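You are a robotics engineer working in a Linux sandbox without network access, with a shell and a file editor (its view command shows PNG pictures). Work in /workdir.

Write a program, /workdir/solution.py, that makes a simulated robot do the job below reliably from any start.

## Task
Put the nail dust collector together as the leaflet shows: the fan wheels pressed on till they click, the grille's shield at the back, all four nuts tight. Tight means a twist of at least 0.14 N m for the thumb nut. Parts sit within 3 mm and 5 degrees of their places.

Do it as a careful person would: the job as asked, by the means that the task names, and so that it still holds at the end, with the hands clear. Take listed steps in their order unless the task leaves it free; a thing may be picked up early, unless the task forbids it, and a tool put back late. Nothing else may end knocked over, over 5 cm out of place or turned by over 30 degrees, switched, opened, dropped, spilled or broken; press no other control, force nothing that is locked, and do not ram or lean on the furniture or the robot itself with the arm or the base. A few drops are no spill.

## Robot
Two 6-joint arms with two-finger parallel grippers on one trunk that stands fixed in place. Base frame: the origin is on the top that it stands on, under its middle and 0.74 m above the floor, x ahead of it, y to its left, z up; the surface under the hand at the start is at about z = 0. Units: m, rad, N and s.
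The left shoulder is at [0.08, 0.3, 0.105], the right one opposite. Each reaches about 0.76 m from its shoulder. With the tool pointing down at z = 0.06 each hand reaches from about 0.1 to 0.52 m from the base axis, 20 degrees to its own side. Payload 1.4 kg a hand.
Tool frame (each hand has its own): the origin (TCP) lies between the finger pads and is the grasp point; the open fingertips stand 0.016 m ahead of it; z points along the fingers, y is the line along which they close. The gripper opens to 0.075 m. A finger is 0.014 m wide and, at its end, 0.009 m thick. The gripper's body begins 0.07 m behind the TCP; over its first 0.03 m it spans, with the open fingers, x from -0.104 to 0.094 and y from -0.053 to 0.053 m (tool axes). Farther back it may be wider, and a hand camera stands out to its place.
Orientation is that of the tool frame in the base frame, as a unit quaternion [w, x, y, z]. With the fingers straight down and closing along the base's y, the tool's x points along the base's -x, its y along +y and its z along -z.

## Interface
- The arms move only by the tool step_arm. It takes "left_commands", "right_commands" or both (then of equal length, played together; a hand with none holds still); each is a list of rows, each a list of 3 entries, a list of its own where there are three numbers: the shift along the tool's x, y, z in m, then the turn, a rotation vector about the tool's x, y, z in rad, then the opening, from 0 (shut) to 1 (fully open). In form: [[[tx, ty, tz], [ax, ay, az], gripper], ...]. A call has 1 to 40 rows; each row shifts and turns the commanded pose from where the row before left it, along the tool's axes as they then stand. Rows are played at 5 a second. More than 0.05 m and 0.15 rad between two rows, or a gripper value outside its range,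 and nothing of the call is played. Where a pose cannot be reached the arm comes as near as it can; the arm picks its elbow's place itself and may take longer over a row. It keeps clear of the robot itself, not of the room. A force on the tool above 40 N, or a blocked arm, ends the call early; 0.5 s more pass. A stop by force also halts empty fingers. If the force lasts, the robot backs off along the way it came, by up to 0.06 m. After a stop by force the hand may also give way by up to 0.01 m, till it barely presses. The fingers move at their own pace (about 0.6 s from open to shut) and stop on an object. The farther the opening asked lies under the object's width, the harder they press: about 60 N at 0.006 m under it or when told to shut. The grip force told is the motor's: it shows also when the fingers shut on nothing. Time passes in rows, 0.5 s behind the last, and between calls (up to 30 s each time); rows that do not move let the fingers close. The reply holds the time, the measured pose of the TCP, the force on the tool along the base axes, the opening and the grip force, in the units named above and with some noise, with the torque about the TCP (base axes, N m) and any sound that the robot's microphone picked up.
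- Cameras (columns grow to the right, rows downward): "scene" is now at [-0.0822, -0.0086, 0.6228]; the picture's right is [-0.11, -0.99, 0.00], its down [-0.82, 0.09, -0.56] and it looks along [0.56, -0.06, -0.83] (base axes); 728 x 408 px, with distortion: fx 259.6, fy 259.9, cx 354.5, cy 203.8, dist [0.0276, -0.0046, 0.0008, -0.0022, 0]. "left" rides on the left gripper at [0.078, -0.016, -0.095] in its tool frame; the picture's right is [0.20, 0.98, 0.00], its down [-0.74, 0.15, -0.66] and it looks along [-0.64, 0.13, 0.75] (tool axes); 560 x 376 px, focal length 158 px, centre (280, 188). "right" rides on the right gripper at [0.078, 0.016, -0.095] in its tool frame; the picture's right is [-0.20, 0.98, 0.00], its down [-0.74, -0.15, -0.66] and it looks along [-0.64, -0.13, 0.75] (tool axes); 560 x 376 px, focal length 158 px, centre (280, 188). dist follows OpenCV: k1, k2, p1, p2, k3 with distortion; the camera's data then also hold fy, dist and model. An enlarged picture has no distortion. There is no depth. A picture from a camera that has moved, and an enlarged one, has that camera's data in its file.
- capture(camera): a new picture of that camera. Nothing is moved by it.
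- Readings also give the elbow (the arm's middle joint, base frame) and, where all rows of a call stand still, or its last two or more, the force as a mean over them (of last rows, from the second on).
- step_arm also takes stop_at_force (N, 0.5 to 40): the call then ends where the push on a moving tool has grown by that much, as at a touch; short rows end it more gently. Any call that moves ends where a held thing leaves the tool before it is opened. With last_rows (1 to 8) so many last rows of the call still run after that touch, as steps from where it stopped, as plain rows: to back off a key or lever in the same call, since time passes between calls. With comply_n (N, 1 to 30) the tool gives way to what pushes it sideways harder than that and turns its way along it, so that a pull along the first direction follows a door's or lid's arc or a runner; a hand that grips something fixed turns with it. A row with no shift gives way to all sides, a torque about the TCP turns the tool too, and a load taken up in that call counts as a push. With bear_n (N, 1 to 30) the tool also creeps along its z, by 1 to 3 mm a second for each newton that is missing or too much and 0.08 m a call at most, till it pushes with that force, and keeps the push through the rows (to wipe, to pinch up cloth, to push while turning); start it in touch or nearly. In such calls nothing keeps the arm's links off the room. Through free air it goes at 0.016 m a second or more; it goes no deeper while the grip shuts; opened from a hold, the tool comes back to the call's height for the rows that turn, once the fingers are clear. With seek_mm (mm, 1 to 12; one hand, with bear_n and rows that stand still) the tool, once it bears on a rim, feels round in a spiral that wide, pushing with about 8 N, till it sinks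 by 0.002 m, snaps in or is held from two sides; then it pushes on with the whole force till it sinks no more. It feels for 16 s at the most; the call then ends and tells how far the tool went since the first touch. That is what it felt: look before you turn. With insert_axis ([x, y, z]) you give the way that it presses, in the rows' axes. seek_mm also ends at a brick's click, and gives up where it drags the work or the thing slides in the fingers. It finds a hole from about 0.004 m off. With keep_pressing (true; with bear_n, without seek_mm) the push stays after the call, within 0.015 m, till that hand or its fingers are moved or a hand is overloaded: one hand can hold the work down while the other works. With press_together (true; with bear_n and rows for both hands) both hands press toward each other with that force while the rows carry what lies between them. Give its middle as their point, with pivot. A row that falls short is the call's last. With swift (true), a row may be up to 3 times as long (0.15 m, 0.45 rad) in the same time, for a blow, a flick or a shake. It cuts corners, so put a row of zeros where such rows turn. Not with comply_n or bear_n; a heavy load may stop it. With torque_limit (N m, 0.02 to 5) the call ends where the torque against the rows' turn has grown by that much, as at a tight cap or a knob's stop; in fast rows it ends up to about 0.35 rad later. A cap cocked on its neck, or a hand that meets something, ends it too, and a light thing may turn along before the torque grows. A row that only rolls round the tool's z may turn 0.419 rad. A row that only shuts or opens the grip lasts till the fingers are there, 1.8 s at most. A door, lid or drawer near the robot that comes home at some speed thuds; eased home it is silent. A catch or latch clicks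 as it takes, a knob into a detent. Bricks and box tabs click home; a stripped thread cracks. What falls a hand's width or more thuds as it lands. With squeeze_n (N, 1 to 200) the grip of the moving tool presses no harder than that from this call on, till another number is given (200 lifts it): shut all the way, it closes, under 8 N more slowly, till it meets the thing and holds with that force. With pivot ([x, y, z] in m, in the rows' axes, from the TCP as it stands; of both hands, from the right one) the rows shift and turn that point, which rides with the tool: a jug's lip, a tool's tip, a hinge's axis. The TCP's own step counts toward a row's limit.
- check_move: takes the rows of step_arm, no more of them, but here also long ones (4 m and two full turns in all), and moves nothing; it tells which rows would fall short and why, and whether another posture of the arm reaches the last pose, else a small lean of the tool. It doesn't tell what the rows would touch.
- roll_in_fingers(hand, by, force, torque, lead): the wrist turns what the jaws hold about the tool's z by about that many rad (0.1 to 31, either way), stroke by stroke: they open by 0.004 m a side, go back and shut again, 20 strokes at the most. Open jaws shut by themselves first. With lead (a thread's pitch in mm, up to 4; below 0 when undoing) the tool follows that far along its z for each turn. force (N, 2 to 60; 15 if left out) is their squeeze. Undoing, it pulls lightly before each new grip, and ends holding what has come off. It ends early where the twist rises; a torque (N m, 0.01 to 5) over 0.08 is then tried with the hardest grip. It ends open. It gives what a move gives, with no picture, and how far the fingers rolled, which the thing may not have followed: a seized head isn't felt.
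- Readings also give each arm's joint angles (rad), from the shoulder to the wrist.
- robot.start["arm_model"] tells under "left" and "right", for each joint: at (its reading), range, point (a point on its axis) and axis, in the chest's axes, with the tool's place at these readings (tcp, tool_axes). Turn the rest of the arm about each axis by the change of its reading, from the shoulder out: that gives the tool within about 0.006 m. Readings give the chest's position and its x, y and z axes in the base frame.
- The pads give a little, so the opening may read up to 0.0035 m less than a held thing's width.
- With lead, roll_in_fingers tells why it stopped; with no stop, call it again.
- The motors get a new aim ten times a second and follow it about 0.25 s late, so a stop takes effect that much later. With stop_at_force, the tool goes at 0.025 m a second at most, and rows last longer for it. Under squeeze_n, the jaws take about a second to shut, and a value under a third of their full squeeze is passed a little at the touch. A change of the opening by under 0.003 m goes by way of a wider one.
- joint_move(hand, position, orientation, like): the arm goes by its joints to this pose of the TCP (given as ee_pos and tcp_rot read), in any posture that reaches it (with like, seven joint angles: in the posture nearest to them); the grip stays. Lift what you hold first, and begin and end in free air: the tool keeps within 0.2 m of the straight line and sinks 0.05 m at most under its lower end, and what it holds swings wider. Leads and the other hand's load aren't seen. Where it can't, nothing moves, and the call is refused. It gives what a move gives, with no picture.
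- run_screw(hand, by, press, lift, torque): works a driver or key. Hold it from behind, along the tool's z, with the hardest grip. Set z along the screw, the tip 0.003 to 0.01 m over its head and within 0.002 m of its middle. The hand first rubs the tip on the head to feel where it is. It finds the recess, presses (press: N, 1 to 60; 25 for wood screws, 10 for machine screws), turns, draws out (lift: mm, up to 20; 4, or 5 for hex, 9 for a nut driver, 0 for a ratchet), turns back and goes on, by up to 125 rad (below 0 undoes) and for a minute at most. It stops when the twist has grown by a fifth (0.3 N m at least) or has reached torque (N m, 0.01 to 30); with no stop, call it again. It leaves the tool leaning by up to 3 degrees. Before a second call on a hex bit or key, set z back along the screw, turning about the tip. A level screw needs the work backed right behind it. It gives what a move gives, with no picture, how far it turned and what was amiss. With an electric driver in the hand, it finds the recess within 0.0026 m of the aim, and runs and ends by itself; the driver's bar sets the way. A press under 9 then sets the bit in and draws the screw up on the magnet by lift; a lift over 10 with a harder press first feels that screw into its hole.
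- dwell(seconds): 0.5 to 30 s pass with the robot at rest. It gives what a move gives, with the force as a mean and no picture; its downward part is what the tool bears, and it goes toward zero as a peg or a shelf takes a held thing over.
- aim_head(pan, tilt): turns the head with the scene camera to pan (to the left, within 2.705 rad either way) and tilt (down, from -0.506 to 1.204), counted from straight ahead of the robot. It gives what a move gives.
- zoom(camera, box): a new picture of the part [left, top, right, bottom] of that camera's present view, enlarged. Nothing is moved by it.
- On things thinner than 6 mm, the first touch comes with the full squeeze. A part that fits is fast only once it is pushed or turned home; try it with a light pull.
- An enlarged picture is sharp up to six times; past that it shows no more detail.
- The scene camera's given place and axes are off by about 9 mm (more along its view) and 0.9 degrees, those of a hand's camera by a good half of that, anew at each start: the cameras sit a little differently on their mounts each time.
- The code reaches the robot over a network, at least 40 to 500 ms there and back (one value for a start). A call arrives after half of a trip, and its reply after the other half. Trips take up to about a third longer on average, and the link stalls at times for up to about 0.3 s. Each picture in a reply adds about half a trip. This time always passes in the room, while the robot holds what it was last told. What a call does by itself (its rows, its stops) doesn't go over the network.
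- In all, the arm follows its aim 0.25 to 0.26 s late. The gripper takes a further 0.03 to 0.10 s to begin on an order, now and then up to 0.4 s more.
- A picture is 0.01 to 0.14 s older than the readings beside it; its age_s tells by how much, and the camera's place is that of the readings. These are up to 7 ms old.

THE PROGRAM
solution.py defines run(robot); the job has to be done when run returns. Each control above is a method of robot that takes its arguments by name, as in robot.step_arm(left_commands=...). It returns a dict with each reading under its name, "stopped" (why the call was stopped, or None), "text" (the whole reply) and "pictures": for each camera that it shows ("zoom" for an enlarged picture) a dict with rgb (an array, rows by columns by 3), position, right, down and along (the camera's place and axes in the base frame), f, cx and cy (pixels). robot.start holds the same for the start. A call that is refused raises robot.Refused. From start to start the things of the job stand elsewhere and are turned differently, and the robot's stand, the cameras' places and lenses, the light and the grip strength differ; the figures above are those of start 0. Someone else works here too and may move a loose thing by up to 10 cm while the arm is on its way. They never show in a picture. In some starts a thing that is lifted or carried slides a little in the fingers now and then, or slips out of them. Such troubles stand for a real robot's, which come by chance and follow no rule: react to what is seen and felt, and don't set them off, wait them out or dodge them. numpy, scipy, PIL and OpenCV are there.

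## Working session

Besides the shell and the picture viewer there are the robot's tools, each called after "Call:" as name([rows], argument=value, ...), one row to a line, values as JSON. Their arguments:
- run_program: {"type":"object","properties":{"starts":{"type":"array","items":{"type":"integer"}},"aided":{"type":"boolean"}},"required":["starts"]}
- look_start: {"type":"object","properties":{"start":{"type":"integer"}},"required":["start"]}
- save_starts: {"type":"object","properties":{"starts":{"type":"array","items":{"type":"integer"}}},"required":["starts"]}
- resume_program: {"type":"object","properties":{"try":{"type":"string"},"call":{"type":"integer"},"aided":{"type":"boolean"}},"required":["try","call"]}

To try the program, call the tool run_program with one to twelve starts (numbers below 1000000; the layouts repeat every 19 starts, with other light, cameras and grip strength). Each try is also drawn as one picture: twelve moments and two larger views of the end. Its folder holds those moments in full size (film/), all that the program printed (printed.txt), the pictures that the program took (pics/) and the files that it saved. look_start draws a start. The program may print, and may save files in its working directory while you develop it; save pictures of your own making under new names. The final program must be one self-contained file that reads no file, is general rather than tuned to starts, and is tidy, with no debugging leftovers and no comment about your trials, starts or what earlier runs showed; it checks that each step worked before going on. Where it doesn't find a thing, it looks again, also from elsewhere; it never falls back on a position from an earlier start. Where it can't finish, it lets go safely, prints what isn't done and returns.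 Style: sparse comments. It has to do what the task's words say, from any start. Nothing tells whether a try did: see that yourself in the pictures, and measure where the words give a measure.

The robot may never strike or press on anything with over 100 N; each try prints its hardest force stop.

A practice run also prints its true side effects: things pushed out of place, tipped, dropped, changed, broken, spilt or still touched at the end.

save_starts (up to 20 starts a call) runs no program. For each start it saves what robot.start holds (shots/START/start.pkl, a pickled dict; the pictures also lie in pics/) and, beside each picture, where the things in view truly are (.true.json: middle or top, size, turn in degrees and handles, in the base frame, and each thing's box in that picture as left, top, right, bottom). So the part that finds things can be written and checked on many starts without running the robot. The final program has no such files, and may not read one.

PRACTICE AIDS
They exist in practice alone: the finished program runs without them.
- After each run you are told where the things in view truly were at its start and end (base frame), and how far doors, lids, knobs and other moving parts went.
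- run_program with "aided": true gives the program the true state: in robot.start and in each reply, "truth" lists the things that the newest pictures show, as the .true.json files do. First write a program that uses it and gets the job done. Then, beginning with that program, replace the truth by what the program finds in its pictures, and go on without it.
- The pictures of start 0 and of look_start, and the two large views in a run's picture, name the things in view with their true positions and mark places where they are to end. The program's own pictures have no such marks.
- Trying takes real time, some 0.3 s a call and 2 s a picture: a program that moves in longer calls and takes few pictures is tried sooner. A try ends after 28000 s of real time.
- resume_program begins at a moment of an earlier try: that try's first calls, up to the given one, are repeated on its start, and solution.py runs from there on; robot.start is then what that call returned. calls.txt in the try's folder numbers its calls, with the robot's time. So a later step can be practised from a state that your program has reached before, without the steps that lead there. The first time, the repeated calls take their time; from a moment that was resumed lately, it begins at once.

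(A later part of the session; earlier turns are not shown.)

```bash
cd /workdir && cat src/s1_geom.py src/s2_shapes.py
```

```text
"""Assembles the nail dust collector with the right arm."""
import re
from functools import cached_property
from itertools import islice, product

import cv2
import numpy as np

MM = 1e-3
DEG = np.pi / 180
UP = np.array([0, 0, 1.])


# ---------------------------------------------------------------- geometry

def unit(v):
    v = np.asarray(v, float)
    return v / np.maximum(np.linalg.norm(v, axis=-1, keepdims=True), 1e-12)


def skew(v):
    return np.array([[0, -v[2], v[1]], [v[2], 0, -v[0]], [-v[1], v[0], 0]])


def rot(v):
    return cv2.Rodrigues(np.asarray(v, float))[0]


def rotvec(R):
    v = np.array([R[2, 1] - R[1, 2], R[0, 2] - R[2, 0], R[1, 0] - R[0, 1]]) / 2
    sine, cosine = np.linalg.norm(v), (np.trace(R) - 1) / 2
    return v * np.arctan2(sine, cosine) / max(sine, 1e-12) if cosine > -.9 else cv2.Rodrigues(R)[0].ravel()


def pose(p=(0, 0, 0), R=None):
    T = np.eye(4)
    T[:3, 3] = p
    if R is not None:
        T[:3, :3] = R
    return T


def flat(x, y, yaw=0., z=0.):
    return pose([x, y, z], rot([0, 0, yaw]))


def inv(T):
    return pose(-T[:3, :3].T @ T[:3, 3], T[:3, :3].T)


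def move(T, P):
    return np.asarray(P, float) @ T[:3, :3].T + T[:3, 3]


def twist(x):
    return pose(x[:3], rot(x[3:6]))


def untwist(T):
    return np.r_[T[:3, 3], rotvec(T[:3, :3])]


def adjoint(T):
    R = T[:3, :3]
    return np.block([[R, skew(T[:3, 3]) @ R], [np.zeros((3, 3)), R]])


def raised(T, height):
    return pose(height * UP) @ T


def yaw_of(T):
    return np.arctan2(T[1, 0] - T[0, 1], T[0, 0] + T[1, 1])


def lean_of(T):
    return np.arccos(np.clip(T[2, 2], -1, 1))


def levelled(T, z=0.):
    return flat(T[0, 3], T[1, 3], yaw_of(T), z)


def on_level(T, eye, level):
    """A small part seen at T, slid along the line of sight to the height of another pose and turned like it."""
    middle = .01 * UP
    a, b = move(inv(level), eye), move(inv(level) @ T, middle)
    return level @ pose(a + (b - a) * (a[2] - middle[2]) / (a[2] - b[2]) - middle)


def wrap(angle, period=2 * np.pi):
    return (angle + period / 2) % period - period / 2


def angle_between(A, B):
    return np.linalg.norm(rotvec(A[:3, :3].T @ B[:3, :3]))


def apart(A, B):
    return np.linalg.norm(A[:2, 3] - B[:2, 3])


# ---------------------------------------------------------------- kinematics of the right arm

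FOOT = np.array([.06, -.3])
JOINT_POINTS = np.array([[.06, -.3, .064], [.08, -.3, .105], [.08, -.3, .369],
                         [.325, -.3, .429], [.3989, -.3, .429], [.4343, -.3, .429]])
JOINT_AXES = np.array([[0, 0, 1.], [0, 1, 0], [0, 1, 0], [0, 1, 0], [0, 0, -1], [1, 0, 0]])
Q_ZERO = np.array([0, 0, 1, 0, 1, 0]) * np.pi / 2
Q_LOW = np.array([-1.2, -1.45, .45, -1.46, .4, -1.96])
Q_HIGH = np.array([2.2, 1.95, 2.95, 1.46, 2.74, 1.96])
TOOL_ZERO = pose([.5653, -.3, .385], [[0, 0, 1], [0, 1, 0], [-1, 0, 0]])
BASE, SHOULDER = np.eye(6)[:2]
# The fingers as a stack of blocks: distance from the tip, extent backward and thickness, in mm.
FINGER = (0, 8, 9), (14.5, 32, 9.5), (32, 60, 17), (56, 92, 24)
# How far the arm stands from its nominal place; the calibration fills it in.
STAND = np.zeros(3)


def chain(q):
    """Tool pose, and a point on each joint's axis with its direction."""
    R, t = np.eye(3), STAND
    points, axes = [], []
    for p, a, angle in zip(JOINT_POINTS, JOINT_AXES, q - Q_ZERO):
        points.append(R @ p + t)
        axes.append(R @ a)
        R = R @ rot(a * angle)
        t = points[-1] - R @ p
    return pose(t, R) @ TOOL_ZERO, np.array(points), np.array(axes)


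def fk(q):
    return chain(q)[0]


def ik(T, slack=0.):
    wrist = move(T, [-.044, 0, -.1664]) - STAND
    q1 = np.arctan2(*(wrist[:2] - FOOT)[::-1])
    R = rot([0, 0, -q1]) @ T[:3, :3] @ TOOL_ZERO[:3, :3].T
    pitch = np.arctan2(-R[2, 0], R[0, 0])
    r = np.hypot(*(wrist[:2] - FOOT)) - .02 - .0739 * np.cos(pitch)
    z = wrist[2] - .105 + .0739 * np.sin(pitch)
    upper, fore = .264, np.hypot(.245, .06)
    cosine = (r * r + z * z - upper * upper - fore * fore) / (2 * upper * fore)
    if abs(cosine) > 1:
        return None
    bend = np.arccos(cosine)
    q2 = np.arctan2(r, z) - np.arctan2(fore * np.sin(bend), upper + fore * cosine)
    q3 = bend + np.arctan2(.06, .245)
    q = np.array([q1, q2, q3, pitch - q2 - q3 + np.pi / 2,
                  np.arccos(np.clip(R[1, 0], -1, 1)), np.arctan2(-R[1, 2], R[1, 1])])
    return q if np.all(q > Q_LOW - slack) and np.all(q < Q_HIGH + slack) else None


def sag(q):
    """How far the links bend beyond the motors under their own weight."""
    T, points, axes = chain(q)
    centres = np.array([points[1:3].mean(0), points[2:4].mean(0), points[4], move(T, [-.03, 0, -.09])])
    masses = np.array([1.2, 1, .4, .9]) * (np.arange(6)[:, None] < [2, 3, 4, 6])
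    levers = masses @ centres - masses.sum(1, keepdims=True) * points
    return np.cross(levers, axes)[:, 2] * 9.8 * np.array([0, .07, .08, .2, .3, 0]) * DEG


def shifted(q, step):
    """The posture that moves the tool by a small step, giving up some of its direction at a joint's limit."""
    goal = pose(step) @ fk(q)
    exact = ik(goal)
    if exact is not None:
        return exact
    for _ in range(3):
        T, points, axes = chain(q)
        J = np.c_[np.cross(axes, T[:3, 3] - points), axes * .05].T
        miss = np.r_[goal[:3, 3] - T[:3, 3], rotvec(goal[:3, :3] @ T[:3, :3].T) * .05]
        for _ in range(2):
            new = q + J.T @ np.linalg.solve(J @ J.T + 1e-5 * np.eye(6), miss)
            J = J * ((new > Q_LOW) & (new < Q_HIGH))
        q = np.clip(new, Q_LOW, Q_HIGH)
    return q


def above(q, height):
    for _ in range(4):
        q = shifted(q, UP * height / 4)
    return q


def polar(reach, bearing):
    return FOOT + reach * np.array([np.cos(bearing), np.sin(bearing)])


def reach_of(T):
    return np.linalg.norm(T[:2, 3] - FOOT)


def bearing_of(T):
    return np.arctan2(*(T[:2, 3] - FOOT)[::-1])


def hand_points(gap):
    """Points on the surface of the fingers, the gripper's body and its camera, in the tool frame."""
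    points = []
    for s, back, thick in FINGER:
        for side, y in product((-1, 1), gap / MM / 2 + np.linspace(0, thick, 2 + (thick > 10))):
            points += [(x, side * y, 16 - s) for x in np.linspace(-back, 7 + s * .08, int(back / 7) + 2)]
            points += [(8 + s * .08, side * y, 8 - s * 1.1)]
    points += [(x, y, z) for x in (-104, -75, -45, -15, 16) for y in (-53, -26, 0, 26, 53) for z in (-70, -100)]
    points += [(x, y, z) for x in (45, 70, 96) for y in (-3, 37) for z in (-84, -120)]
    points += [(x - 44, y, z) for x, y in ((38, 0), (0, 38), (-38, 0), (0, -38)) for z in (-135, -175)]
    return np.array(points) * MM


# ---------------------------------------------------------------- shapes of the parts

class Shape:
    """Upright boxes (x, y, width, depth, top) and discs (x, y, diameter, top) in mm; later ones override earlier."""

    def __init__(self, *prisms, slatted=False):
        self.prisms, self.slatted = [np.array(p, float) * MM for p in prisms], slatted
        self.top = max(p[-1] for p in self.prisms)
        self.half = np.max([np.abs(p[:2]) + (p[2:4] if len(p) == 5 else p[2]) / 2 for p in self.prisms], 0)
        self.round = len(self.prisms[0]) == 4

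    def height(self, xy):
        h = np.zeros(xy.shape[:-1])
        for p in self.prisms:
            dx, dy = np.abs(xy[..., 0] - p[0]), np.abs(xy[..., 1] - p[1])
            h[np.hypot(dx, dy) < p[2] / 2 if len(p) == 4 else (dx < p[2] / 2) & (dy < p[3] / 2)] = p[-1]
        return h

    @cached_property
    def grid(self):
        gx, gy = (np.arange(-h - MM, h + MM, MM / 2) for h in self.half)
        return self.height(np.stack(np.meshgrid(gx, gy, indexing='ij'), -1))

    def lookup(self, xy):
        i = np.clip(np.rint((xy + self.half + MM) / (MM / 2)).astype(int), 0, np.array(self.grid.shape) - 1)
        return self.grid[i[..., 0], i[..., 1]]

    @cached_property
    def sole(self):
        gx, gy = (np.linspace(-h, h, int(h / .008) + 3) for h in self.half)
        xy = np.stack(np.meshgrid(gx, gy), -1).reshape(-1, 2)
        if self.round:
            xy = unit(xy) * np.abs(xy).max(1, keepdims=True)
        return np.c_[xy, np.zeros(len(xy))]

    @staticmethod
    def upright_edge(xy, low, high):
        z = np.linspace(low, high, max(0, int((high - low) / MM)) + 2)[2:-2]
        return np.c_[np.tile(xy, (len(z), 1)), z, np.tile([0, 0, 1, 1], (len(z), 1))]

    @cached_property
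    def edges(self):
        """Rows of point, direction and the height of the wall that stands on the edge (1 where none does)."""
        edges = []
        for p in self.prisms:
            if len(p) == 4:
                a = np.linspace(0, 2 * np.pi, max(24, int(2 * np.pi * p[2] / MM)), endpoint=False)
                out = np.c_[np.cos(a), np.sin(a)]
                xy = p[:2] + out * p[2] / 2
            else:
                xy, out = [], []
                for n in np.array([[1., 0], [0, 1], [-1, 0], [0, -1]]):
                    t = n[::-1] * [-1, 1]
                    s = np.linspace(-1, 1, int(abs(t @ p[2:4]) / MM) + 2)[1:-1, None]
                    xy.append(p[:2] + (n + s * t) * p[2:4] / 2)
                    out.append(np.tile(n, (len(s), 1)))
                    corner = p[:2] + (n + t) * p[2:4] / 2
                    h = np.sort(self.height(corner + np.array([[1, 1], [1, -1], [-1, 1], [-1, -1]]) * .2 * MM))
                    edges.append(self.upright_edge(corner, *(h[2:] if h[3] - h[2] > h[1] - h[0] else h[:2])))
                xy, out = np.vstack(xy), np.vstack(out)
            inner, outer = self.height(xy - out * .2 * MM), self.height(xy + out * .2 * MM)
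            wall = np.abs(inner - outer)
            ok = (wall > .1 * MM) & (inner == p[-1])
            along = np.c_[-out[:, 1], out[:, 0], 0 * wall]
            edges.append(np.c_[xy, np.maximum(inner, outer), along, np.ones(len(xy))][ok])
            edges.append(np.c_[xy, np.minimum(inner, outer), along, wall][ok])
        return np.vstack(edges)

    def outline(self, eye):
        edges = [self.edges]
        for p in self.prisms:
            d = eye[:2] - p[:2]
            if len(p) == 4 and np.hypot(*d) > p[2]:
                for a in np.arctan2(d[1], d[0]) + np.array([1, -1]) * np.arccos(p[2] / 2 / np.hypot(*d)):
                    n = np.array([np.cos(a), np.sin(a)])
                    heights = self.lookup(p[:2] + n * (p[2] / 2 + np.array([[.45], [-.45]]) * MM))
                    edges.append(self.upright_edge(p[:2] + n * p[2] / 2, *heights))
        return np.vstack(edges)

    def solid(self, X):
        return self.lookup(X[..., :2]) > np.maximum(X[..., 2], 0) + .4 * MM

    def hides(self, P, eye, skip=1.2 * MM):
        ray = unit(eye - P) + 1e-9
        a, b = (np.r_[-self.half, 0] - P) / ray, (np.r_[self.half, self.top] - P) / ray
        near, far = np.maximum(np.minimum(a, b).max(1), skip), np.maximum(a, b).min(1)
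        hit = np.flatnonzero(far > near)
        s = near[hit, None] + (far - near)[hit, None] * np.linspace(0, 1, 40) ** 1.5
        X = P[hit, None] + ray[hit, None] * s[..., None]
        hidden = np.zeros(len(P), bool)
        hidden[hit] = self.solid(X).any(1)
        return hidden


def silhouette(skin, eye):
    X = (skin - eye) @ np.linalg.svd([skin.mean(0) - eye])[2].T
    ring = skin[cv2.convexHull((X[:, 1:] / X[:, :1]).astype(np.float32), returnPoints=False).ravel()]
    steps = np.roll(ring, -1, 0) - ring
    counts = (np.linalg.norm(steps, axis=1) / MM * 2).astype(int) + 1
    P = np.vstack([a + np.outer(np.arange(n) / n, step) for a, step, n in zip(ring, steps, counts)])
    return np.c_[P, np.repeat(unit(steps), counts, 0), np.ones(len(P))]


class Knob(Shape):
    """Too dark to show more than its outline, which begins at the height of its underside."""

    def __init__(self, underside, *discs):
        super().__init__(*discs)
        a = np.linspace(0, 2 * np.pi, 96, endpoint=False)
        rings = [(self.prisms[0][2], underside * MM)] + [p[2:] for p in self.prisms]
        self.skin = np.vstack([np.c_[np.cos(a) * d / 2, np.sin(a) * d / 2, 0 * a + z] for d, z in rings])

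    def outline(self, eye):
        return silhouette(self.skin, eye)


class Cushion(Shape):
    """A rounded block on a plate."""

    def __init__(self, plate, radii, top, powers):
        super().__init__((0, 0, 2 * radii[0], 2 * radii[1], top - 5), (0, 0, 1.8 * radii[0], 1.6 * radii[1], top))
        self.plate, self.radii, self.powers = Shape((0, 0, *plate)), np.array(radii) * MM, powers
        self.middle = (top - radii[2]) * MM * UP
        a, b = np.meshgrid(np.linspace(0, 2 * np.pi, 73), np.linspace(-1.5, 1.5, 31))
        rays = np.dstack([np.cos(a) * np.cos(b), np.sin(a) * np.cos(b), np.sin(b)]).reshape(-1, 3) * self.radii
        self.skin = self.middle + rays / self.gauge(self.middle + rays)[:, None]

    def gauge(self, X, inset=0.):
        (x, y, z), (m, n) = np.moveaxis(np.abs(X - self.middle) / (self.radii - inset), -1, 0), self.powers
        return ((x ** m + y ** m) ** (n / m) + z ** n) ** (1 / n)

    def solid(self, X):
        return self.plate.solid(X) | (self.gauge(X, .25 * MM) < 1)

    def outline(self, eye):
        return np.vstack([self.plate.edges, silhouette(self.skin, eye)])


WELLS = [(-43.4, 29.5), (43.4, 29.5)]
STUDS = [(x, 29.5 + y) for x in (-98, 98) for y in (-36, 36)]
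SHAPES = {
    'case': Shape((0, -53.1, 220, 58.6, 42), (0, 29.3, 220, 106.2, 64.8), (0, 29.5, 171.5, 85.7, 41.4),
                  *[(x, y, d, z) for x, y in WELLS for d, z in ((78, 5.5), (43.1, 16.4), (36.1, 7.7))],
                  *[(x, y, 4.6, 78.5) for x, y in STUDS], (-60, -57, 8, 46.4), (60, -57, 8, 46.4)),
    'motor': Shape((0, 0, 31.8, 18.6), (0, 0, 26.7, 19.7), (0, 0, 10, 19.9), (0, 0, 4.8, 27.5)),
    'wheel': Shape((0, 0, 73, 6.4), (0, 0, 70.1, 6.2), (0, 0, 23.3, 16)),
    'guard': Shape((0, 0, 169.6, 83.7, 2.8), (0, 0, 5.2, 83.7, 22)),
    'filter': Shape((0, 0, 78.4, 83.2, 8.8), (0, 0, 74.3, 78.4, 8.6), (0, 0, 6.2, 40.3, 20.3)),
    'grille': Shape((0, 0, 220, 106, 3), (0, 0, 172, 86, 2.7), (0, 48.8, 100, 3.2, 28),
                    *[(x, y - 29.5, 6.4, 0) for x, y in STUDS] * 3, slatted=True),
    'nut': Knob(5.3, (0, 0, 21.5, 14.7), (0, 0, 20.2, 16.5)),
    'rest': Cushion((192, 41.7, 13), (98.2, 22.5, 13.2), 35.4, (6.2, 3.7)),
    'leaflet': Shape(*[(12, 4 * i, 436, 193 - 8 * i, 14.5 * i + 6) for i in range(19)]),
}
```

```bash
cd /workdir && cat src/s3_view.py src/s4_arm.py
```

```text
# ---------------------------------------------------------------- pictures and edge fitting

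class View:
    def __init__(self, picture):
        rgb = np.asarray(picture['rgb'])
        self.f, self.centre = picture['f'], np.array([picture['cx'], picture['cy']]) - .5
        if picture.get('dist') is not None:
            ideal = np.array([[self.f, 0, self.centre[0]], [0, self.f, self.centre[1]], [0, 0, 1]])
            real = ideal.copy()
            real[1, 1] = picture['fy']
            rgb = cv2.undistort(rgb, real, np.asarray(picture['dist'], float), None, ideal)
        self.rgb = rgb
        self.size = np.array(rgb.shape[1::-1])
        self.log = np.log(cv2.GaussianBlur(rgb.astype(np.float32), (0, 0), .7) + 40)
        U, _, V = np.linalg.svd(np.c_[picture['right'], picture['down'], picture['along']])
        self.T = pose(picture['position'], U @ V)
        self.mask = np.zeros(rgb.shape[:2], np.uint8)

    def project(self, X):
        return X[..., :2] / np.maximum(X[..., 2:], 1e-3) * self.f + self.centre

    def shows(self, u, border=3):
        i = np.rint(np.clip(u, 0, self.size - 1)).astype(int)
        return ((u > border) & (u < self.size - 1 - border)).all(-1) & (self.mask[i[..., 1], i[..., 0]] == 0)

    def cover(self, X):
        hull = cv2.convexHull(np.clip(self.project(X), -2e4, 2e4).astype(np.int32))
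        cv2.fillConvexPoly(self.mask, hull, 1)

    @staticmethod
    def sample(image, u):
        u = u.astype(np.float32)
        return cv2.remap(image, u[..., 0], u[..., 1], cv2.INTER_LINEAR, borderMode=cv2.BORDER_REPLICATE)

    def visible(self, shape, T, others=(), gap=3., most=900):
        """Edge points in sight of a shape at T (camera frame), with their pixels and normals."""
        eye = inv(T)[:3, 3]
        E = shape.outline(eye)
        X = move(T, E[:, :3])
        u = self.project(X)
        along = self.project(X + E[:, 3:6] @ T[:3, :3].T * MM) - u
        normal = unit(along)[:, ::-1] * [-1, 1]
        wall = self.project(X + np.outer(np.minimum(E[:, 6], .02), T[:3, 2])) - u
        ok = (X[:, 2] > .03) & self.shows(u) & ((E[:, 6] == 1) | (np.abs((wall * normal).sum(1)) > 4))
        walk = np.cumsum(np.minimum(np.linalg.norm(np.diff(u, axis=0, prepend=u[:1]), axis=1) / gap, 1))
        ok &= np.diff(np.floor(walk), prepend=0) > 0
        ok &= np.cumsum(ok) % (ok.sum() // most + 1) == 0
        ok[ok] = ~shape.hides(E[ok, :3], eye)
        for other, place in others:
            ok[ok] = ~other.hides(move(inv(place), X[ok]), inv(place)[:3, 3])
        return E[ok, :3], u[ok], normal[ok]

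    def edges(self, u, normal, reach):
        """Offsets and strengths of the three strongest edges along each normal."""
        s = np.arange(-reach - 1, reach + 1.01, .5)
        line = u[:, None] + normal[:, None] * s[:, None]
        along = (normal[:, ::-1] * [-1, 1])[:, None]
        profile = sum(self.sample(self.log, line + along * k) for k in (-1.2, 0, 1.2)) / 3
        slope = np.linalg.norm(profile[:, 2:] - profile[:, :-2], axis=2)
        a, b, c = slope[:, :-2], slope[:, 1:-1], slope[:, 2:]
        peak = np.where((b > a) & (b >= c) & (b > .012) & self.shows(line[:, 2:-2], 1), b, 0)
        offset = s[2:-2] + .25 * (a - c) / np.minimum(a - 2 * b + c, -1e-9)
        best = np.argsort(-peak, 1)[:, :3]
        return np.take_along_axis(offset, best, 1), np.take_along_axis(peak, best, 1)

    def fit(self, shape, T, spread, reaches=(8, 4, 2.5), others=()):
        """Refines T on the picture's edges; spread is its uncertainty in the shape's own axes.

        Returns the pose, the share of the edges that were found and the information gained.
        """
        guess, prior = T, np.diag(np.asarray(spread, float) ** -2)
        for reach in reaches:
            P, u, normal = self.visible(shape, T, others)
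            if len(P) < 12:
                return guess, 0., 0 * prior
            offset, strength = self.edges(u, normal, reach)
            merit = np.minimum(strength / .08, 1) * np.sqrt(strength / np.maximum(strength[:, :1], 1e-9))
            rows = np.arange(len(P))
            for scale in np.geomspace(reach / 1.5, max(reach / 4, .6), 5):
                X = move(T, P)
                miss = ((self.project(X) - u) * normal).sum(1)[:, None] - offset
                vote = merit / (1 + (miss / scale) ** 2) ** 2
                miss, vote = miss[rows, vote.argmax(1)], vote.max(1)
                push = np.c_[normal, -(normal * X[:, :2] / X[:, 2:]).sum(1)] * self.f / X[:, 2:] @ T[:3, :3]
                J = np.c_[push, np.cross(P, push)]
                weighted = J.T * vote / (2 * scale) ** 2
                information = weighted @ J
                T = T @ twist(-np.linalg.solve(information + prior, weighted @ miss + prior @ untwist(inv(guess) @ T)))
        aligned = np.divide(*self.slopes(self.project(move(T, P))[None], normal))[0] > .85
        found = (np.abs(miss) < 1) & (vote > .05) & aligned
        weakest = np.linalg.eigvals(np.linalg.solve(normal.T @ normal + np.eye(2), normal[found].T @ normal[found]))
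        return T, (found.mean() + weakest.real.min()) / 2, information

    @cached_property
    def tints(self):
        r, g, b = np.moveaxis(np.log(cv2.GaussianBlur(self.rgb.astype(np.float32), (0, 0), .6) + 6), 2, 0)
        return np.dstack([r - g, g - b, (r + g + b) / 3])

    @cached_property
    def gradient(self):
        smooth = cv2.GaussianBlur(self.log, (0, 0), 1.2)
        gx, gy = (cv2.Sobel(smooth, cv2.CV_32F, *k) / 8 for k in ((1, 0), (0, 1)))
        return np.dstack([(gx * gx).sum(2), 2 * (gx * gy).sum(2), (gy * gy).sum(2)])

    def slopes(self, u, normal):
        """The squared gradient at each pixel along the normal, and in all."""
        xx, xy, yy = np.moveaxis(self.sample(self.gradient, u), -1, 0)
        a, b = np.moveaxis(normal.astype(np.float32), -1, 0)
        return np.maximum(xx * a * a + xy * a * b + yy * b * b, 0), xx + yy + 1e-9

    def strength(self, u, normal):
        across, total = self.slopes(u, normal)
        return np.minimum(np.sqrt(across) / .03, 1) * (across / (total + 1e-4)) ** 2

    def search(self, shape, T, span, others=(), count=3):
        """The best matches as (score, pose) when the outline is shifted by up to span pixels."""
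        P, _, normal = self.visible(shape, T, others, gap=6, most=500)
        if len(P) < 8:
            return [(0., T)]
        X = move(T, P)
        u = self.project(X)
        pan, tilt = (self.project(X @ rot(a / self.f).T) - u for a in np.eye(3)[:2])
        s = np.arange(-span, span + .1, 1.5)
        score = np.array([self.strength(u + a * pan + s[:, None, None] * tilt, normal).mean(1) for a in s])
        peaks = sorted(np.argwhere(score == cv2.dilate(score, np.ones((3, 3)))), key=lambda p: -score[tuple(p)])
        return [(score[i, j], pose(R=rot(np.array([s[i], s[j], 0]) / self.f)) @ T) for i, j in peaks[:count]]


# ---------------------------------------------------------------- the arm

OPEN = .075
CAMERA = pose([.07785, .01628, -.09543], rot(rotvec(np.array(
    [[-.20294, -.73871, -.64275], [.97919, -.1531, -.13321], [0, -.65641, .75441]]))))
RUN_UP = np.array([.015, -.04, -.035, .035, .03, .03])
STIFFNESS = np.array([80, 80, 80, 10, 10, 10])
FRICTION = np.array([4, 10, 6, 7, 7, 8]) * 1e-3


class Trouble(Exception):
    pass


class Slipped(Trouble):
    pass


def lead(q, force):
    """How far the aim must lead the joints for the tool to exert a force."""
    T, points, axes = chain(q)
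    return np.cross(axes, T[:3, 3] - points) @ force / STIFFNESS


class Arm:
    """Joint angles are true ones (reading plus calibrated error), apart from aim, which the motors are given."""

    def __init__(self, robot):
        self.robot = robot
        self.offset, self.mount = np.zeros(6), CAMERA
        self.lag = FRICTION * np.sign(RUN_UP)
        self.opening, self.heard = OPEN, ''
        self.read(robot.start)
        self.aim = self.reading.copy()

    def read(self, reply):
        self.reply = reply
        self.gap = reply['right_finger_gap']
        self.heard += ' '.join(re.findall(r'heard: (.*)', reply['text']))
        q = np.delete(reply['right_joint angles'], 2)
        T, points, axes = chain(q)
        # The position is given more finely than the angles.
        J = np.cross(axes, T[:3, 3] - points).T
        self.reading = q + J.T @ np.linalg.solve(J @ J.T + .06 * np.eye(3), reply['right_ee_pos'] + STAND - T[:3, 3])
        return reply

    def error(self, q):
        return self.offset + sag(q)

    @property
    def q(self):
        return self.reading + self.error(self.reading)

    @property
    def tool(self):
        return fk(self.q)

    @property
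    def target(self):
        return self.aim + self.error(self.aim)

    def rows(self, aims, opening):
        poses = [fk(q) for q in [self.aim, *aims]]
        steps = [untwist(inv(a) @ b) for a, b in zip(poses, poses[1:])]
        return [[s[:3].tolist(), s[3:].tolist(), float(np.clip(opening / OPEN, 0, 1))] for s in steps]

    def refusals(self, path, opening):
        """Asks the controller which postures of a path it would not reach."""
        rows = self.rows([q - self.error(q) for q in path], opening)
        short = re.search(r'fall short: row ([\d, ]+)', self.robot.check_move(right_commands=rows)['text'])
        return [int(n) - 1 for n in re.findall(r'\d+', short[1])] if short else []

    def allows_path(self, path):
        return not self.refusals(path[::-(len(path) // 39 + 1)][::-1], self.opening)

    def allows(self, q, opening):
        path = [*np.linspace(self.target, above(q, .12), 8)[1:], above(q, .04), q + RUN_UP, q - self.lag]
        return max(self.refusals(path, opening), default=0) < len(path) - 3

    def play(self, aims, **options):
        """One row for each aim, or more where it is far; returns why the motion was stopped, if it was."""
        fine, most = [self.aim], np.array([.04, .138]) * (3 if 'swift' in options else 1)
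        for aim in aims:
            step = np.linalg.norm(untwist(inv(fk(fine[-1])) @ fk(aim)).reshape(2, 3), axis=1)
            fine += list(np.linspace(fine[-1], aim, int((step / most).max()) + 2)[1:])
        for first in range(1, len(fine), 40):
            batch = fine[first:first + 40]
            self.read(self.robot.step_arm(right_commands=self.rows(batch, self.opening), **options))
            self.aim = batch[-1]
            if self.reply['stopped']:
                self.aim = self.reading.copy()
                return self.reply['stopped']

    def fell_short(self):
        """Where the controller cuts a move short, its commanded pose no longer matches the aim."""
        miss = np.linalg.norm(untwist(inv(fk(self.aim)) @ fk(self.reading)).reshape(2, 3), axis=1)
        short = np.abs(self.reading - self.aim).max() > .04 and np.any(miss > [.012, .04])
        if short:
            note('fell short', (self.reading - self.aim) / DEG)
            self.resync()
        return short

    def resync(self):
        """Sets the commanded pose to the measured one."""
        self.aim, self.lag = self.reading.copy(), FRICTION * np.sign(RUN_UP)
        T = fk(self.aim)
        turn = rotvec(T[:3, :3])
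        angle = np.linalg.norm(turn)
        try:
            self.read(self.robot.joint_move(
                hand='right', position=(T[:3, 3] - STAND).tolist(), like=np.insert(self.aim, 2, 0).tolist(),
                orientation=np.r_[np.cos(angle / 2), unit(turn) * np.sin(angle / 2)].tolist()))
        except self.robot.Refused:
            self.shift(-.02 * UP, stop_at_force=1)

    def follow(self, path, pace=.03, **options):
        """Goes through the postures with about pace metres a row."""
        knots = np.array([self.aim] + [q - self.error(q) for q in path])
        fine = np.vstack([knots[:1]] + [np.linspace(a, b, int(np.abs(b - a).max() / .1) + 2)[1:]
                                        for a, b in zip(knots, knots[1:])])
        poses = [fk(q) for q in fine]
        steps = np.array([untwist(inv(a) @ b) for a, b in zip(poses, poses[1:])])
        cost = np.max([np.linalg.norm(steps[:, :3], axis=1) / pace,
                       np.linalg.norm(steps[:, 3:], axis=1) / min(.135, 8 * pace),
                       np.abs(np.diff(fine, axis=0)).max(1) / .2], 0)
        time = np.r_[0, np.cumsum(cost + 1e-6)]
        at = np.linspace(0, time[-1], int(time[-1]) + 2)[1:]
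        return self.play(np.array([np.interp(at, time, column) for column in fine.T]).T, **options)

    def shift(self, step, pace=.01, **options):
        """Moves the aim along a straight line, or as nearly so as the joints allow."""
        count = int(np.linalg.norm(step) / .008) + 1
        path = [self.target]
        for _ in range(count):
            path.append(shifted(path[-1], np.asarray(step) / count))
        return self.follow(path[1:], pace, **options)

    def grip(self, opening, squeeze=200):
        self.opening = opening
        return self.play([self.aim], squeeze_n=squeeze)

    def settle(self, goal, points=((0, 0, 0),), tolerance=.7 * MM, tries=8):
        """Friction stops each joint short of its aim, so it always runs up from the same side and is corrected."""
        want = move(fk(goal), points)
        for attempt in range(tries):
            aim = goal - self.error(goal) - self.lag
            if np.abs(aim + RUN_UP - self.aim).max() > .07:
                self.follow([goal + RUN_UP], .015)
            self.play([aim + RUN_UP * k for k in (.5, 1, 1, 2 / 3, 1 / 3, 0)])
            self.lag = np.clip(self.lag + (self.q - goal) * (.6 if attempt else .9), -.025, .025)
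            miss = np.abs((move(self.tool, points) - want) * [1, 1, .5]).max()
            if miss < tolerance * (1 + attempt / 8):
                break
            if attempt == 2 and miss > .004:
                note('resync', round(miss / MM, 1))
                self.resync()
        return miss

    def look(self, points=None, margin=.015):
        """A hand camera picture, enlarged to take in the given points."""
        camera = self.tool @ self.mount
        box = None
        if points is not None:
            whole = View(self.robot.start['pictures']['right'])
            X = move(inv(camera), points)
            u = whole.project(X)
            rim = (margin * whole.f / np.maximum(X[:, 2:], .03))
            low, high = np.maximum((u - rim).min(0), 0), np.minimum((u + rim).max(0), whole.size)
            half = whole.size / 2 * np.clip(((high - low) / whole.size).max(), 1 / 4.5, 1)
            middle = np.clip((low + high) / 2, half, whole.size - half)
            if half[0] < .42 * whole.size[0]:
                box = np.r_[middle - half, middle + half].tolist()
        if box:
            view = View(self.robot.zoom(camera='right', box=box)['pictures']['zoom'])
        else:
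            view = View(self.robot.capture(camera='right')['pictures']['right'])
        view.T = camera
        for side in (-1, 1):
            finger = [(x, side * (self.gap / MM / 2 + y), z)
                      for z, xs, ys in ((18, (-9, 9), (0, 5)), (-20, (-45, 14), (0, 10)), (-66, (-70, 17), (0, 27)))
                      for x in xs for y in ys]
            view.cover(move(inv(self.mount), np.array(finger) * MM))
        return view
```

```bash
cd /workdir && cat src/s5_world.py src/s6_calib.py src/s7_spot.py
```

```text
# ---------------------------------------------------------------- the things on the table

class Thing:
    def __init__(self, kind, T):
        self.kind, self.shape, self.T = kind, SHAPES[kind], T
        self.seat, self.fast, self.turned = None, False, 0.

    def corners(self, T=None):
        x, y = self.shape.half
        box = [(a, b, c) for a in (-x, x) for b in (-y, y) for c in (0, self.shape.top)]
        return move(self.T if T is None else T, box)


class Relief:
    """Heights over the table, spread sideways by a margin."""
    CELL, LOW, SIZE = .002, np.array([-.3, -1.]), np.array([640, 760])

    def __init__(self, things, fixed=None, margin=0.):
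        self.map = np.zeros(self.SIZE, np.float32) if fixed is None else fixed.copy()
        for thing in things:
            corners = thing.corners()
            (i, j), (k, m) = self.cell(corners.min(0)), self.cell(corners.max(0)) + 2
            xy = self.LOW + self.CELL * np.stack(np.mgrid[i:k, j:m], -1)
            h = thing.shape.height(move(inv(levelled(thing.T)), np.dstack([xy, 0 * xy[..., 0]]))[..., :2])
            patch = self.map[i:k, j:m]
            patch[:] = np.maximum(patch, np.where(h > 0, h + thing.T[2, 3], 0)[:patch.shape[0], :patch.shape[1]])
        size = 2 * int(round(margin / self.CELL)) + 1
        self.map = cv2.dilate(self.map, cv2.getStructuringElement(cv2.MORPH_ELLIPSE, (size, size)))

    @classmethod
    def cell(cls, P):
        return np.clip(np.rint((P[..., :2] - cls.LOW) / cls.CELL).astype(int), 0, cls.SIZE - 1)

    def at(self, P):
        i = self.cell(P)
        return self.map[i[..., 0], i[..., 1]]

    def clearance(self, P):
        return (P[..., 2] - self.at(P)).min(-1)


def robot_relief(arm):
    """The arm's own foot, the idle hand and the camera's pole, the last also where the controller takes it to be."""
    q = np.array([1.4, -.1, 2.1, 1.1, 1.57, 0])
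    error = (move(fk(q + arm.error(q)), -.085 * UP) - move(fk(q), -.085 * UP) + STAND)[:2]
    foot, heights = FOOT + STAND[:2], np.zeros(Relief.SIZE, np.float32)
    discs = [(foot + [0, y], .04, .012) for y in (-.065, -.03, .03, .065)]
    discs += [((0, 0), .04, .1), (error, .048, .115), (foot, .045, .12), ((0, 0), .025, .7), (error, .03, .7)]
    for xy, radius, height in discs:
        cv2.circle(heights, Relief.cell(np.array(xy))[::-1].tolist(), int(radius / Relief.CELL), height, -1)
    heights[:Relief.cell(np.array([.52, 0]))[0], Relief.cell(np.array([0, .23]))[1]:] = .7
    return heights


def arm_points(q, hand):
    """Points on the hand and the links, and the shoulder's place and axis."""
    T, joints, axes = chain(q)
    links = np.vstack([np.linspace(joints[1], joints[2], 7)[3:], np.linspace(joints[2], joints[3], 6), joints[4:]])
    behind = np.cross(UP, axes[1])
    around = [axes[1] * a + behind * b - .035 * UP for a, b in ((-.04, 0), (0, -.04), (.04, 0), (0, .04))]
    return np.vstack([move(T, hand), *[links + step for step in around]]), joints[1], axes[1]


def fold(q, hand):
    """How near the hand comes to the upper arm."""
    T, joints, _ = chain(q)
    P, upper_arm = move(T, hand) - joints[1], joints[2] - joints[1]
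    return np.linalg.norm(P - np.outer(np.clip(P @ upper_arm / (upper_arm @ upper_arm), 0, 1), upper_arm), axis=1).min()


def plan_travel(start, goal, hand, things, fixed, allows, room=.018):
    """A way between two postures: the shoulder rises over the parts, and it bends round what is tall."""
    low, tight, wide = Relief(things, None, .012), Relief([], fixed, .002), Relief([], fixed, .026)
    lifts, random = np.arange(0, 1.1, .025), np.random.default_rng(0)

    def risk(P):
        return 9 * (low.clearance(P) < room) + 9 * (tight.clearance(P) < 0) + .3 * (wide.clearance(P) < room)

    def straight(a, b):
        length = max(np.linalg.norm(fk(a)[:3, 3] - fk(b)[:3, 3]) / .015, np.abs(b - a).max() / .08)
        return np.linspace(a, b, int(length) + 2)

    def least_lift(q):
        P, pivot, axis = arm_points(q, hand)
        turns = np.array([rot(-axis * lift).T for lift in lifts])
        return lifts[np.argmin(lifts + risk((P - pivot) @ turns + pivot))]

    def lifted(line):
        # The shoulder's angle follows the hull of its limits, so the arm rises once and comes down once.
        limit = line[:, 1] - [least_lift(q) for q in line]
        limit = np.minimum(limit, np.minimum(np.r_[limit[1:], limit[-1]], np.r_[limit[0], limit[:-1]]) + .01)
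        hull = [0]
        while hull[-1] < len(line) - 1:
            i = hull[-1]
            hull.append(i + 1 + int(np.argmin((limit[i + 1:] - limit[i]) / np.arange(1, len(line) - i))))
        line[:, 1] = np.maximum(np.interp(np.arange(len(line)), hull, limit[hull]), Q_LOW[1])
        return line

    best = np.inf, np.inf, None
    for attempt in range(40):
        via = start + (goal - start) * random.uniform(-.1, 1.1, 6) + random.normal(size=6) * .007 * attempt
        via = np.clip(via, Q_LOW + .05, Q_HIGH - .05)
        line = lifted(np.vstack([straight(start, via), straight(via, goal)[1:]]) if attempt else straight(start, goal))
        danger = sum(risk(arm_points(q, hand)[0]) + 100 * max(.04 - fold(q, hand), 0) for q in line)
        if danger + .05 * len(line) < best[0] and danger < 40:
            danger += 12 * (not allows(line))
            best = min(best, (danger + .05 * len(line), danger, line), key=lambda o: o[0])
        if best[1] < .06 * attempt + .01:
            break
    return best[2] if best[1] < 40 else None


# ---------------------------------------------------------------- calibration on the case

DOWN = np.diag([-1., 1, -1])
GOOD = .45


def locate(view, shape, T, spread, span, others=(), enough=.6, rounds=2):
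    """Searches span pixels round T (camera frame); returns the best pose, its quality and its information."""
    spread, random = np.asarray(spread, float), np.random.default_rng(0)
    best = T, 0., np.zeros((6, 6))
    for count in (0, 8, 24, 24, 24)[:rounds + 1]:
        guesses = [(T, best[0])[i % 2] @ twist(random.normal(size=6) * spread * 1.2) for i in range(count)] or [T]
        starts = sorted((s for guess in guesses for s in view.search(shape, guess, span, others)), key=lambda s: -s[0])
        for _, start in starts[:2 + count // 8]:
            result = view.fit(shape, start, spread, (8, 5, 3, 2.5), others)
            if best[1] < result[1] < enough:
                result = max(result, view.fit(shape, result[0], spread, (10, 6, 4, 2.5), others), key=lambda r: r[1])
            best = max(best, result, key=lambda r: r[1])
            if best[1] > enough:
                break
        if best[1] > enough:
            break
    if shape.slatted and spread[0] > MM:
        # One slat looks like the next, so every place along them is tried.
        starts = [best[0] @ flat(x, 0) for x in (inv(best[0]) @ T)[0, 3] + np.arange(-.028, .029, .004)]
        best = max([view.fit(shape, start, spread, (10, 6, 3, 2.5), others) for start in starts] + [best], key=lambda r: r[1])
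    return best


class Calibration:
    """Joint offsets (6), camera mount (6) and height of the stand (1), from views of the case on the table.

    The readings are taken to give the true place of the fingertips in the first posture.
    """
    SPREAD = np.r_[np.array([.5, .7, 1.3, 3.2, 1.8, 3]) * DEG, np.array([4, 4, 6]) * MM, [.5 * DEG] * 3, 3 * MM]

    def __init__(self, arm):
        self.arm, self.home = arm, arm.reading
        self.x = np.zeros(13)
        self.stands, self.sights = [], []
        self.apply()

    def apply(self):
        arm = self.arm
        arm.offset, arm.mount = self.x[:6].copy(), CAMERA @ twist(self.x[6:12])
        STAND[:] = (fk(self.home) - fk(self.home + arm.error(self.home)))[:3, 3] + (self.x[12] - 2 * MM) * UP

    def new_stand(self, T):
        self.stands.append(T)
        self.solve()

    def slopes(self, q, stand):
        tool, points, axes = chain(q)
        T = self.stands[stand]
        seen = inv(tool @ self.arm.mount) @ T
        joints = -adjoint(inv(T)) @ np.c_[np.cross(points, axes), axes].T
        home, points, axes = chain(self.home + self.arm.offset)
        J = np.zeros((6, 13 + 3 * len(self.stands)))
        J[:, :6], J[:, 6:12], J[2, 12] = joints, -adjoint(inv(seen)), -1
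        J[:3, :6] += (np.cross(axes, home[:3, 3] - points) @ T[:3, :3]).T
        J[[0, 1, 5], 13 + 3 * stand + np.arange(3)] = 1
        return seen, J, joints @ joints.T * (.06 * DEG) ** 2 + np.diag(np.repeat([.4 * MM, .15 * DEG], 3) ** 2)

    def solve(self):
        prior = np.r_[self.SPREAD, [.012, .012, .04] * len(self.stands)] ** -2
        for _ in range(4):
            H, b = np.diag(prior), prior * np.r_[self.x, np.zeros(3 * len(self.stands))]
            for reading, stand, T, covariance in self.sights:
                seen, J, noise = self.slopes(reading + self.arm.error(reading), stand)
                miss, weight = untwist(inv(T) @ seen), np.linalg.inv(noise + covariance)
                weight /= 1 + miss @ weight @ miss / 40 * (len(self.sights) > 2)
                H, b = H + J.T @ weight @ J, b + J.T @ weight @ miss
            step = -np.linalg.solve(H, b)
            self.x += step[:13]
            self.stands = [T @ flat(*d) for T, d in zip(self.stands, step[13:].reshape(-1, 3))]
            self.apply()
        self.covariance = np.linalg.inv(H)

    def expect(self, q):
        seen, J, noise = self.slopes(q, len(self.stands) - 1)
        return seen, np.sqrt(np.diag(J @ self.covariance @ J.T + noise))

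    def gain(self, q):
        _, J, noise = self.slopes(q, len(self.stands) - 1)
        return np.linalg.slogdet(np.eye(6) + np.linalg.solve(noise, J @ self.covariance @ J.T))[1]

    def add(self, view, others):
        """Returns whether the case was found in the view."""
        seen, spread = self.expect(self.arm.q)
        span = np.clip(3 * spread[:2].max() * view.f / seen[2, 3], 5, 55)
        spread = spread * 1.2 + np.repeat([MM, .3 * DEG], 3)
        T, quality, information = locate(view, SHAPES['case'], seen, spread, span, others, rounds=4)
        note('sight', round(quality, 2), untwist(inv(seen) @ T) / MMDEG, pic=(view, SHAPES['case'], T))
        if quality > GOOD:
            self.sights.append((self.arm.reading, len(self.stands) - 1, T, np.linalg.inv(information + np.eye(6))))
            self.solve()
        return quality > GOOD


# ---------------------------------------------------------------- spotting parts by colour and silhouette

SKINS = dict(SHAPES, filter=Shape(*[(x, 0, 3, 84, 8.8) for x in (-38, 38)], *[(0, y, 79, 3, 8.8) for y in (-40.5, 40.5)],
                                  (0, 0, 6.2, 40.3, 20.3)),
             rest=Shape((0, 0, 194, 47, 11), (0, 0, 186, 42, 31)))
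TABLE_MIDDLE, TABLE_RADIUS = np.array([.41, -.31]), .54
WOOD = np.array([.15, .21])
MERIT = dict(case=.24, grille=.33, rest=.2, guard=.34, filter=.14, wheel=.2, motor=.14, nut=.14)


def ramp(x, low, high):
    return np.clip((x - low) / (high - low), 0, 1)


def disc(radius):
    return cv2.getStructuringElement(cv2.MORPH_ELLIPSE, (2 * int(radius) + 1,) * 2)


def evidence(kind, warm, yellow, dark):
    """How much each pixel looks like the part, from log(R/G), log(G/B) and its darkness against the table."""
    gold = ramp(yellow - warm, .2, .4) * ramp(warm, 0, .1)
    black = ramp(dark, .2, .65) * ramp(-yellow, -.3, -.15) * ramp(warm, -.35, -.2)
    return {
        'case': lambda: ramp(-yellow - warm, -.3, -.16) * ramp(warm, -.25, -.15) * ramp(yellow, -.2, -.1),
        'motor': lambda: np.maximum(gold, black),
        'gold': lambda: gold,
        'wheel': lambda: ramp(-warm - yellow, .1, .5) * ramp(-yellow, .05, .25),
        'guard': lambda: ramp(dark, .15, .6) * ramp(-yellow, -.35, -.15) * ramp(warm, -.2, -.1),
        'filter': lambda: ramp(-warm, .08, .28) * ramp(yellow, -.2, 0),
        'grille': lambda: ramp(warm - .35 * yellow, .14, .25) * ramp(yellow, -.05, .07),
        'nut': lambda: black,
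        'rest': lambda: np.maximum(ramp(warm - yellow, .15, .35) * ramp(-yellow, -.12, -.02), .6 * black),
    }[kind]().astype(np.float32)


def hulls(shape, T):
    circle = np.linspace(0, 2 * np.pi, 20, endpoint=False)
    for p in shape.prisms:
        ring = (np.c_[np.cos(circle), np.sin(circle)] * p[2] if len(p) == 4
                else np.array([[1, 1], [1, -1], [-1, -1], [-1, 1]]) * p[2:4]) / 2 + p[:2]
        yield move(T, np.vstack([np.c_[ring, np.full(len(ring), z)] for z in (0, p[-1])]))


def top_view(view, centre, half, cell, level):
    """The picture laid out on a level plane: places, which of them are seen, and their tints against the wood."""
    xy = np.asarray(centre) + cell * np.stack(np.mgrid[-half:half + 1, -half:half + 1], -1)
    X = move(inv(view.T), np.dstack([xy, np.full(xy.shape[:2], level)]))
    u = view.project(X)
    known = view.shows(u, 0) & (X[..., 2] > .02)
    warm, yellow, light = np.moveaxis(view.sample(view.tints, u), 2, 0)
    wood = known & (np.abs(yellow - warm - .05) < .1) & (np.abs(warm - WOOD[0]) < .13)
    if wood.sum() < 100:
        return xy, known, warm, yellow, np.percentile(view.tints[..., 2], 70) - light
    size = 2 * int(.06 / cell) + 1
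    share = cv2.blur(wood.astype(np.float32), (size, size))
    local = (cv2.blur(light * wood, (size, size)) + .03 * np.median(light[wood])) / (share + .03)
    return xy, known, warm + WOOD[0] - np.median(warm[wood]), yellow + WOOD[1] - np.median(yellow[wood]), local - light


def spot(view, kind, centre, radius, floor=0., count=6, yaws=None):
    """Likely places of an upright part within radius of centre, as (score, pose), the best first."""
    shape, eye = SKINS[kind], view.T[:3, 3]
    cell = np.clip(shape.half.max() / 30, .0015, .005)
    level = floor + shape.prisms[0][-1] * .6
    pad = int((np.hypot(*shape.half) + shape.top + .012) / cell)
    xy, known, *tints = top_view(view, centre, int(radius / cell) + pad, cell, level)
    E = evidence(kind, *tints)
    if kind in ('guard', 'grille', 'wheel'):
        E = cv2.morphologyEx(E * known, cv2.MORPH_CLOSE, disc(3 if kind == 'wheel' else 1))
    E = (E * known).astype(np.float32)
    if yaws is None:
        yaws = [0] if shape.round else np.arange(0, 360 if kind in ('case', 'grille') else 180, 5) * DEG
    scores = []
    for yaw in yaws:
        inside = np.zeros((2 * pad + 1,) * 2, np.uint8)
        for P in hulls(shape, flat(*centre, yaw, floor)):
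            cast = eye[:2] + (P[:, :2] - eye[:2]) * (eye[2] - level) / np.maximum(eye[2] - P[:, 2:], .01)
            corners = ((cast - centre) / cell + pad)[:, ::-1] * 16
            cv2.fillConvexPoly(inside, cv2.convexHull(corners.astype(np.int32)), 1, shift=4)
        around = cv2.dilate(inside, disc(4)) - inside
        template = inside / inside.sum() - around / max(around.sum(), 1) * (2 if kind in ('nut', 'motor') else 1)
        scores.append(cv2.matchTemplate(E, template.astype(np.float32), cv2.TM_CCORR))
    best, turn = np.max(scores, 0), np.argmax(scores, 0)
    xy = xy[pad:-pad, pad:-pad]
    best[np.linalg.norm(xy - centre, axis=2) > radius] = 0
    if kind in ('motor', 'nut'):
        gold = cv2.blur(evidence('gold', *tints) * known, (19, 19))[pad:-pad, pad:-pad]
        best *= ramp(gold, .01, .08) if kind == 'motor' else ramp(-gold, -.15, -.05)
    found = []
    while len(found) < count and best.max() > .15:
        i = np.unravel_index(best.argmax(), best.shape)
        found.append((float(best[i]), flat(*xy[i], yaws[turn[i]], floor)))
        best[np.linalg.norm(xy - xy[i], axis=2) < 1.6 * shape.half.min()] = 0
    return found


def mosaic(tiles, f=1080):
    size = (np.array([1.3, 1.08]) * f).astype(int)
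    rgb = np.zeros((size[1], size[0], 3), np.uint8)
    for tile in tiles:
        k = f / tile['f']
        shift = size / 2 - .5 - k * (np.array([tile['cx'], tile['cy']]) - .5)
        cv2.warpAffine(tile['rgb'], np.c_[k * np.eye(2), shift], size.tolist(), rgb, borderMode=cv2.BORDER_TRANSPARENT)
    return View(dict(tiles[0], rgb=rgb, f=f, cx=size[0] / 2, cy=size[1] / 2))


def cover_robot(view, q):
    joints, ball = chain(q)[1], unit(np.random.default_rng(0).normal(size=(60, 3)))
    links = (([*FOOT, 0], joints[1], .04), (joints[1], joints[2], .045), (joints[2], joints[3], .055), (0 * UP, .3 * UP, .045))
    plate = [(FOOT[0] + x, FOOT[1] + y, 0) for x in (-.042, .042) for y in (-.105, .105)]
    for points in [np.vstack([a + ball * radius, b + ball * radius]) for a, b, radius in links] + [plate]:
        X = move(inv(view.T), points)
        if np.sum(X[:, 2] > .02) > 2:
            view.cover(X[X[:, 2] > .02])


def turned_guesses(view, kind, T):
    """A tall part's silhouette may merge with its neighbours, so other turns follow the likeliest one."""
    for turn in (0, 90, 30, -30, 60, -60):
        for flip in (0, 180) if kind == 'case' else (0,):
            yaws = yaw_of(T) + (turn + flip + np.arange(-14, 15, 2)) * DEG
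            found = spot(view, kind, T[:2, 3], .08, count=1, yaws=yaws)
            yield found[0][1] if found else T


def find(view, kind, centre, radius, others=(), count=1, slack=1.):
    """Up to count parts on the table near a place, by colour and then by their edges, as (merit, pose)."""
    shape, camera, found = SHAPES[kind], inv(view.T), []
    others = [(t.shape, camera @ t.T) for t in others]
    spread = np.r_[.008, .008, np.array([.002, .004, .004]) * slack, .001 if shape.round else .06]
    candidates = spot(view, kind, centre, radius, count=count + 2)
    for score, T in candidates:
        if score < .65 * candidates[:count][-1][0]:
            break
        span = np.clip(shape.half.max() / 4, .008, .03) * view.f / (camera @ T)[2, 3]
        fits = []
        for guess in turned_guesses(view, kind, T) if shape.top > .025 and not shape.round else [T]:
            fits.append(locate(view, shape, camera @ guess, spread, span, others, rounds=1 - shape.round))
            T, quality, _ = max(fits, key=lambda fit: fit[1])
            if quality > .55 and (kind != 'case' or len(fits) % 2 == 0) or score < candidates[0][0] and len(fits) > 1:
                break
        if .25 < quality < .6 and not shape.round:
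            again = locate(view, shape, camera @ levelled(view.T @ T), spread, span, others)
            T, quality = again[:2] if again[1] > quality else (T, quality)
        found.append((score * quality, view.T @ T))
    best = []
    for merit, T in sorted(found, key=lambda f: -f[0]):
        if merit > MERIT[kind] and all(apart(T, other) > 1.6 * shape.half.min() for _, other in best):
            best.append((merit, T))
    return best[:count]


def find_stud(view, base):
    """Where a stud stands on the grille, from its grey tip against the copper, and how clearly it shows."""
    grid = np.arange(-4, 4, .15) * MM
    shifts = np.stack(np.meshgrid(grid, grid, 0), -1).reshape(-1, 3)
    T, radius = inv(view.T) @ base, 2.3 * MM
    tip = move(T, shifts + .0098 * UP)
    u = view.project(tip)
    ahead = unit(view.project(tip + T[:3, 2] * MM) - u).mean(0)
    angles = np.r_[np.linspace(-1, 1, 13), [-1, 1] * 4] * np.pi / 2
    normal = np.outer(np.cos(angles), ahead) + np.outer(np.sin(angles), ahead[::-1] * [-1, 1])
    outline = normal - np.outer(np.r_[np.zeros(13), np.repeat([.3, .6, .9, 1.2], 2)], ahead)
    size = radius * view.f / tip[:, 2].mean()
    outer, inner = (view.sample(view.tints, u[:, None] + (outline + k * normal) * size)[..., 0] for k in (.2, -.2))
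    contrast = np.clip(outer - inner, -.1, .3).mean(1)
    return base @ pose(shifts[contrast.argmax()]), contrast.max()


def find_leaflet(view, facing):
    """The leaning board whose outline matches best, among those that face a point."""
    corners = np.array([(-208, -91, 2), (208, -91, 2), (208, 55, 265), (-208, 55, 265), (-208, -91, 2)]) * MM
    P = np.vstack([np.linspace(a, b, n + 2)[1:-1] for a, b, n in zip(corners, corners[1:], (16, 12, 14, 14))])
    along = np.repeat(unit(np.diff(corners, axis=0)), (16, 12, 14, 14), 0)
    camera, centre = inv(view.T), polar(.33, -1.05)
    best = 0, flat(*centre, np.arctan2(*(centre - facing)[::-1]) - np.pi / 2)
    for radius, step, turn, fine in ((.15, .005, 45, 2), (.012, .002, 3, .5)):
        T, grid = best[1], np.arange(-radius, radius, step)
        shifts = np.stack(np.meshgrid(grid, grid, 0), -1).reshape(-1, 1, 3)
        for yaw in np.arange(-turn, turn, fine) * DEG:
            guess = T @ flat(0, 0, yaw)
            X = move(camera @ guess, P) + shifts @ view.T[:3, :3]
            u = view.project(X)
            normal = unit(view.project(X + along @ (camera @ guess)[:3, :3].T * MM) - u)[..., ::-1] * [-1, 1]
            score = np.where(view.shows(u), view.strength(u, normal), .2).mean(1)
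            if score.max() > best[0]:
                best = score.max(), pose(shifts[score.argmax(), 0]) @ guess
    return best[1]


def find_table(view, things):
    """The outline of the wooden top, kept a little inside its edges; the robot stands on it too."""
    cell = .005
    xy, known, warm, yellow, dark = top_view(view, TABLE_MIDDLE, 130, cell, 0.)
    wood = known & (cv2.blur(yellow - warm, (3, 3)) < .12) & (warm + yellow > .15) & (dark < .6)
    wood = cv2.morphologyEx(wood.astype(np.uint8), cv2.MORPH_OPEN, disc(4))
    count, labels, sizes, _ = cv2.connectedComponentsWithStats(cv2.erode(wood, disc(2)))
    points = [xy[labels == 1 + sizes[1:, cv2.CC_STAT_AREA].argmax()]] if count > 1 else []
    points += [footprint(t.shape, t.T, -.005) for t in things] + [[FOOT, FOOT * [1, -1], (-.05, -.15)]]
    return cv2.convexHull(np.vstack(points).astype(np.float32))[:, 0]
```

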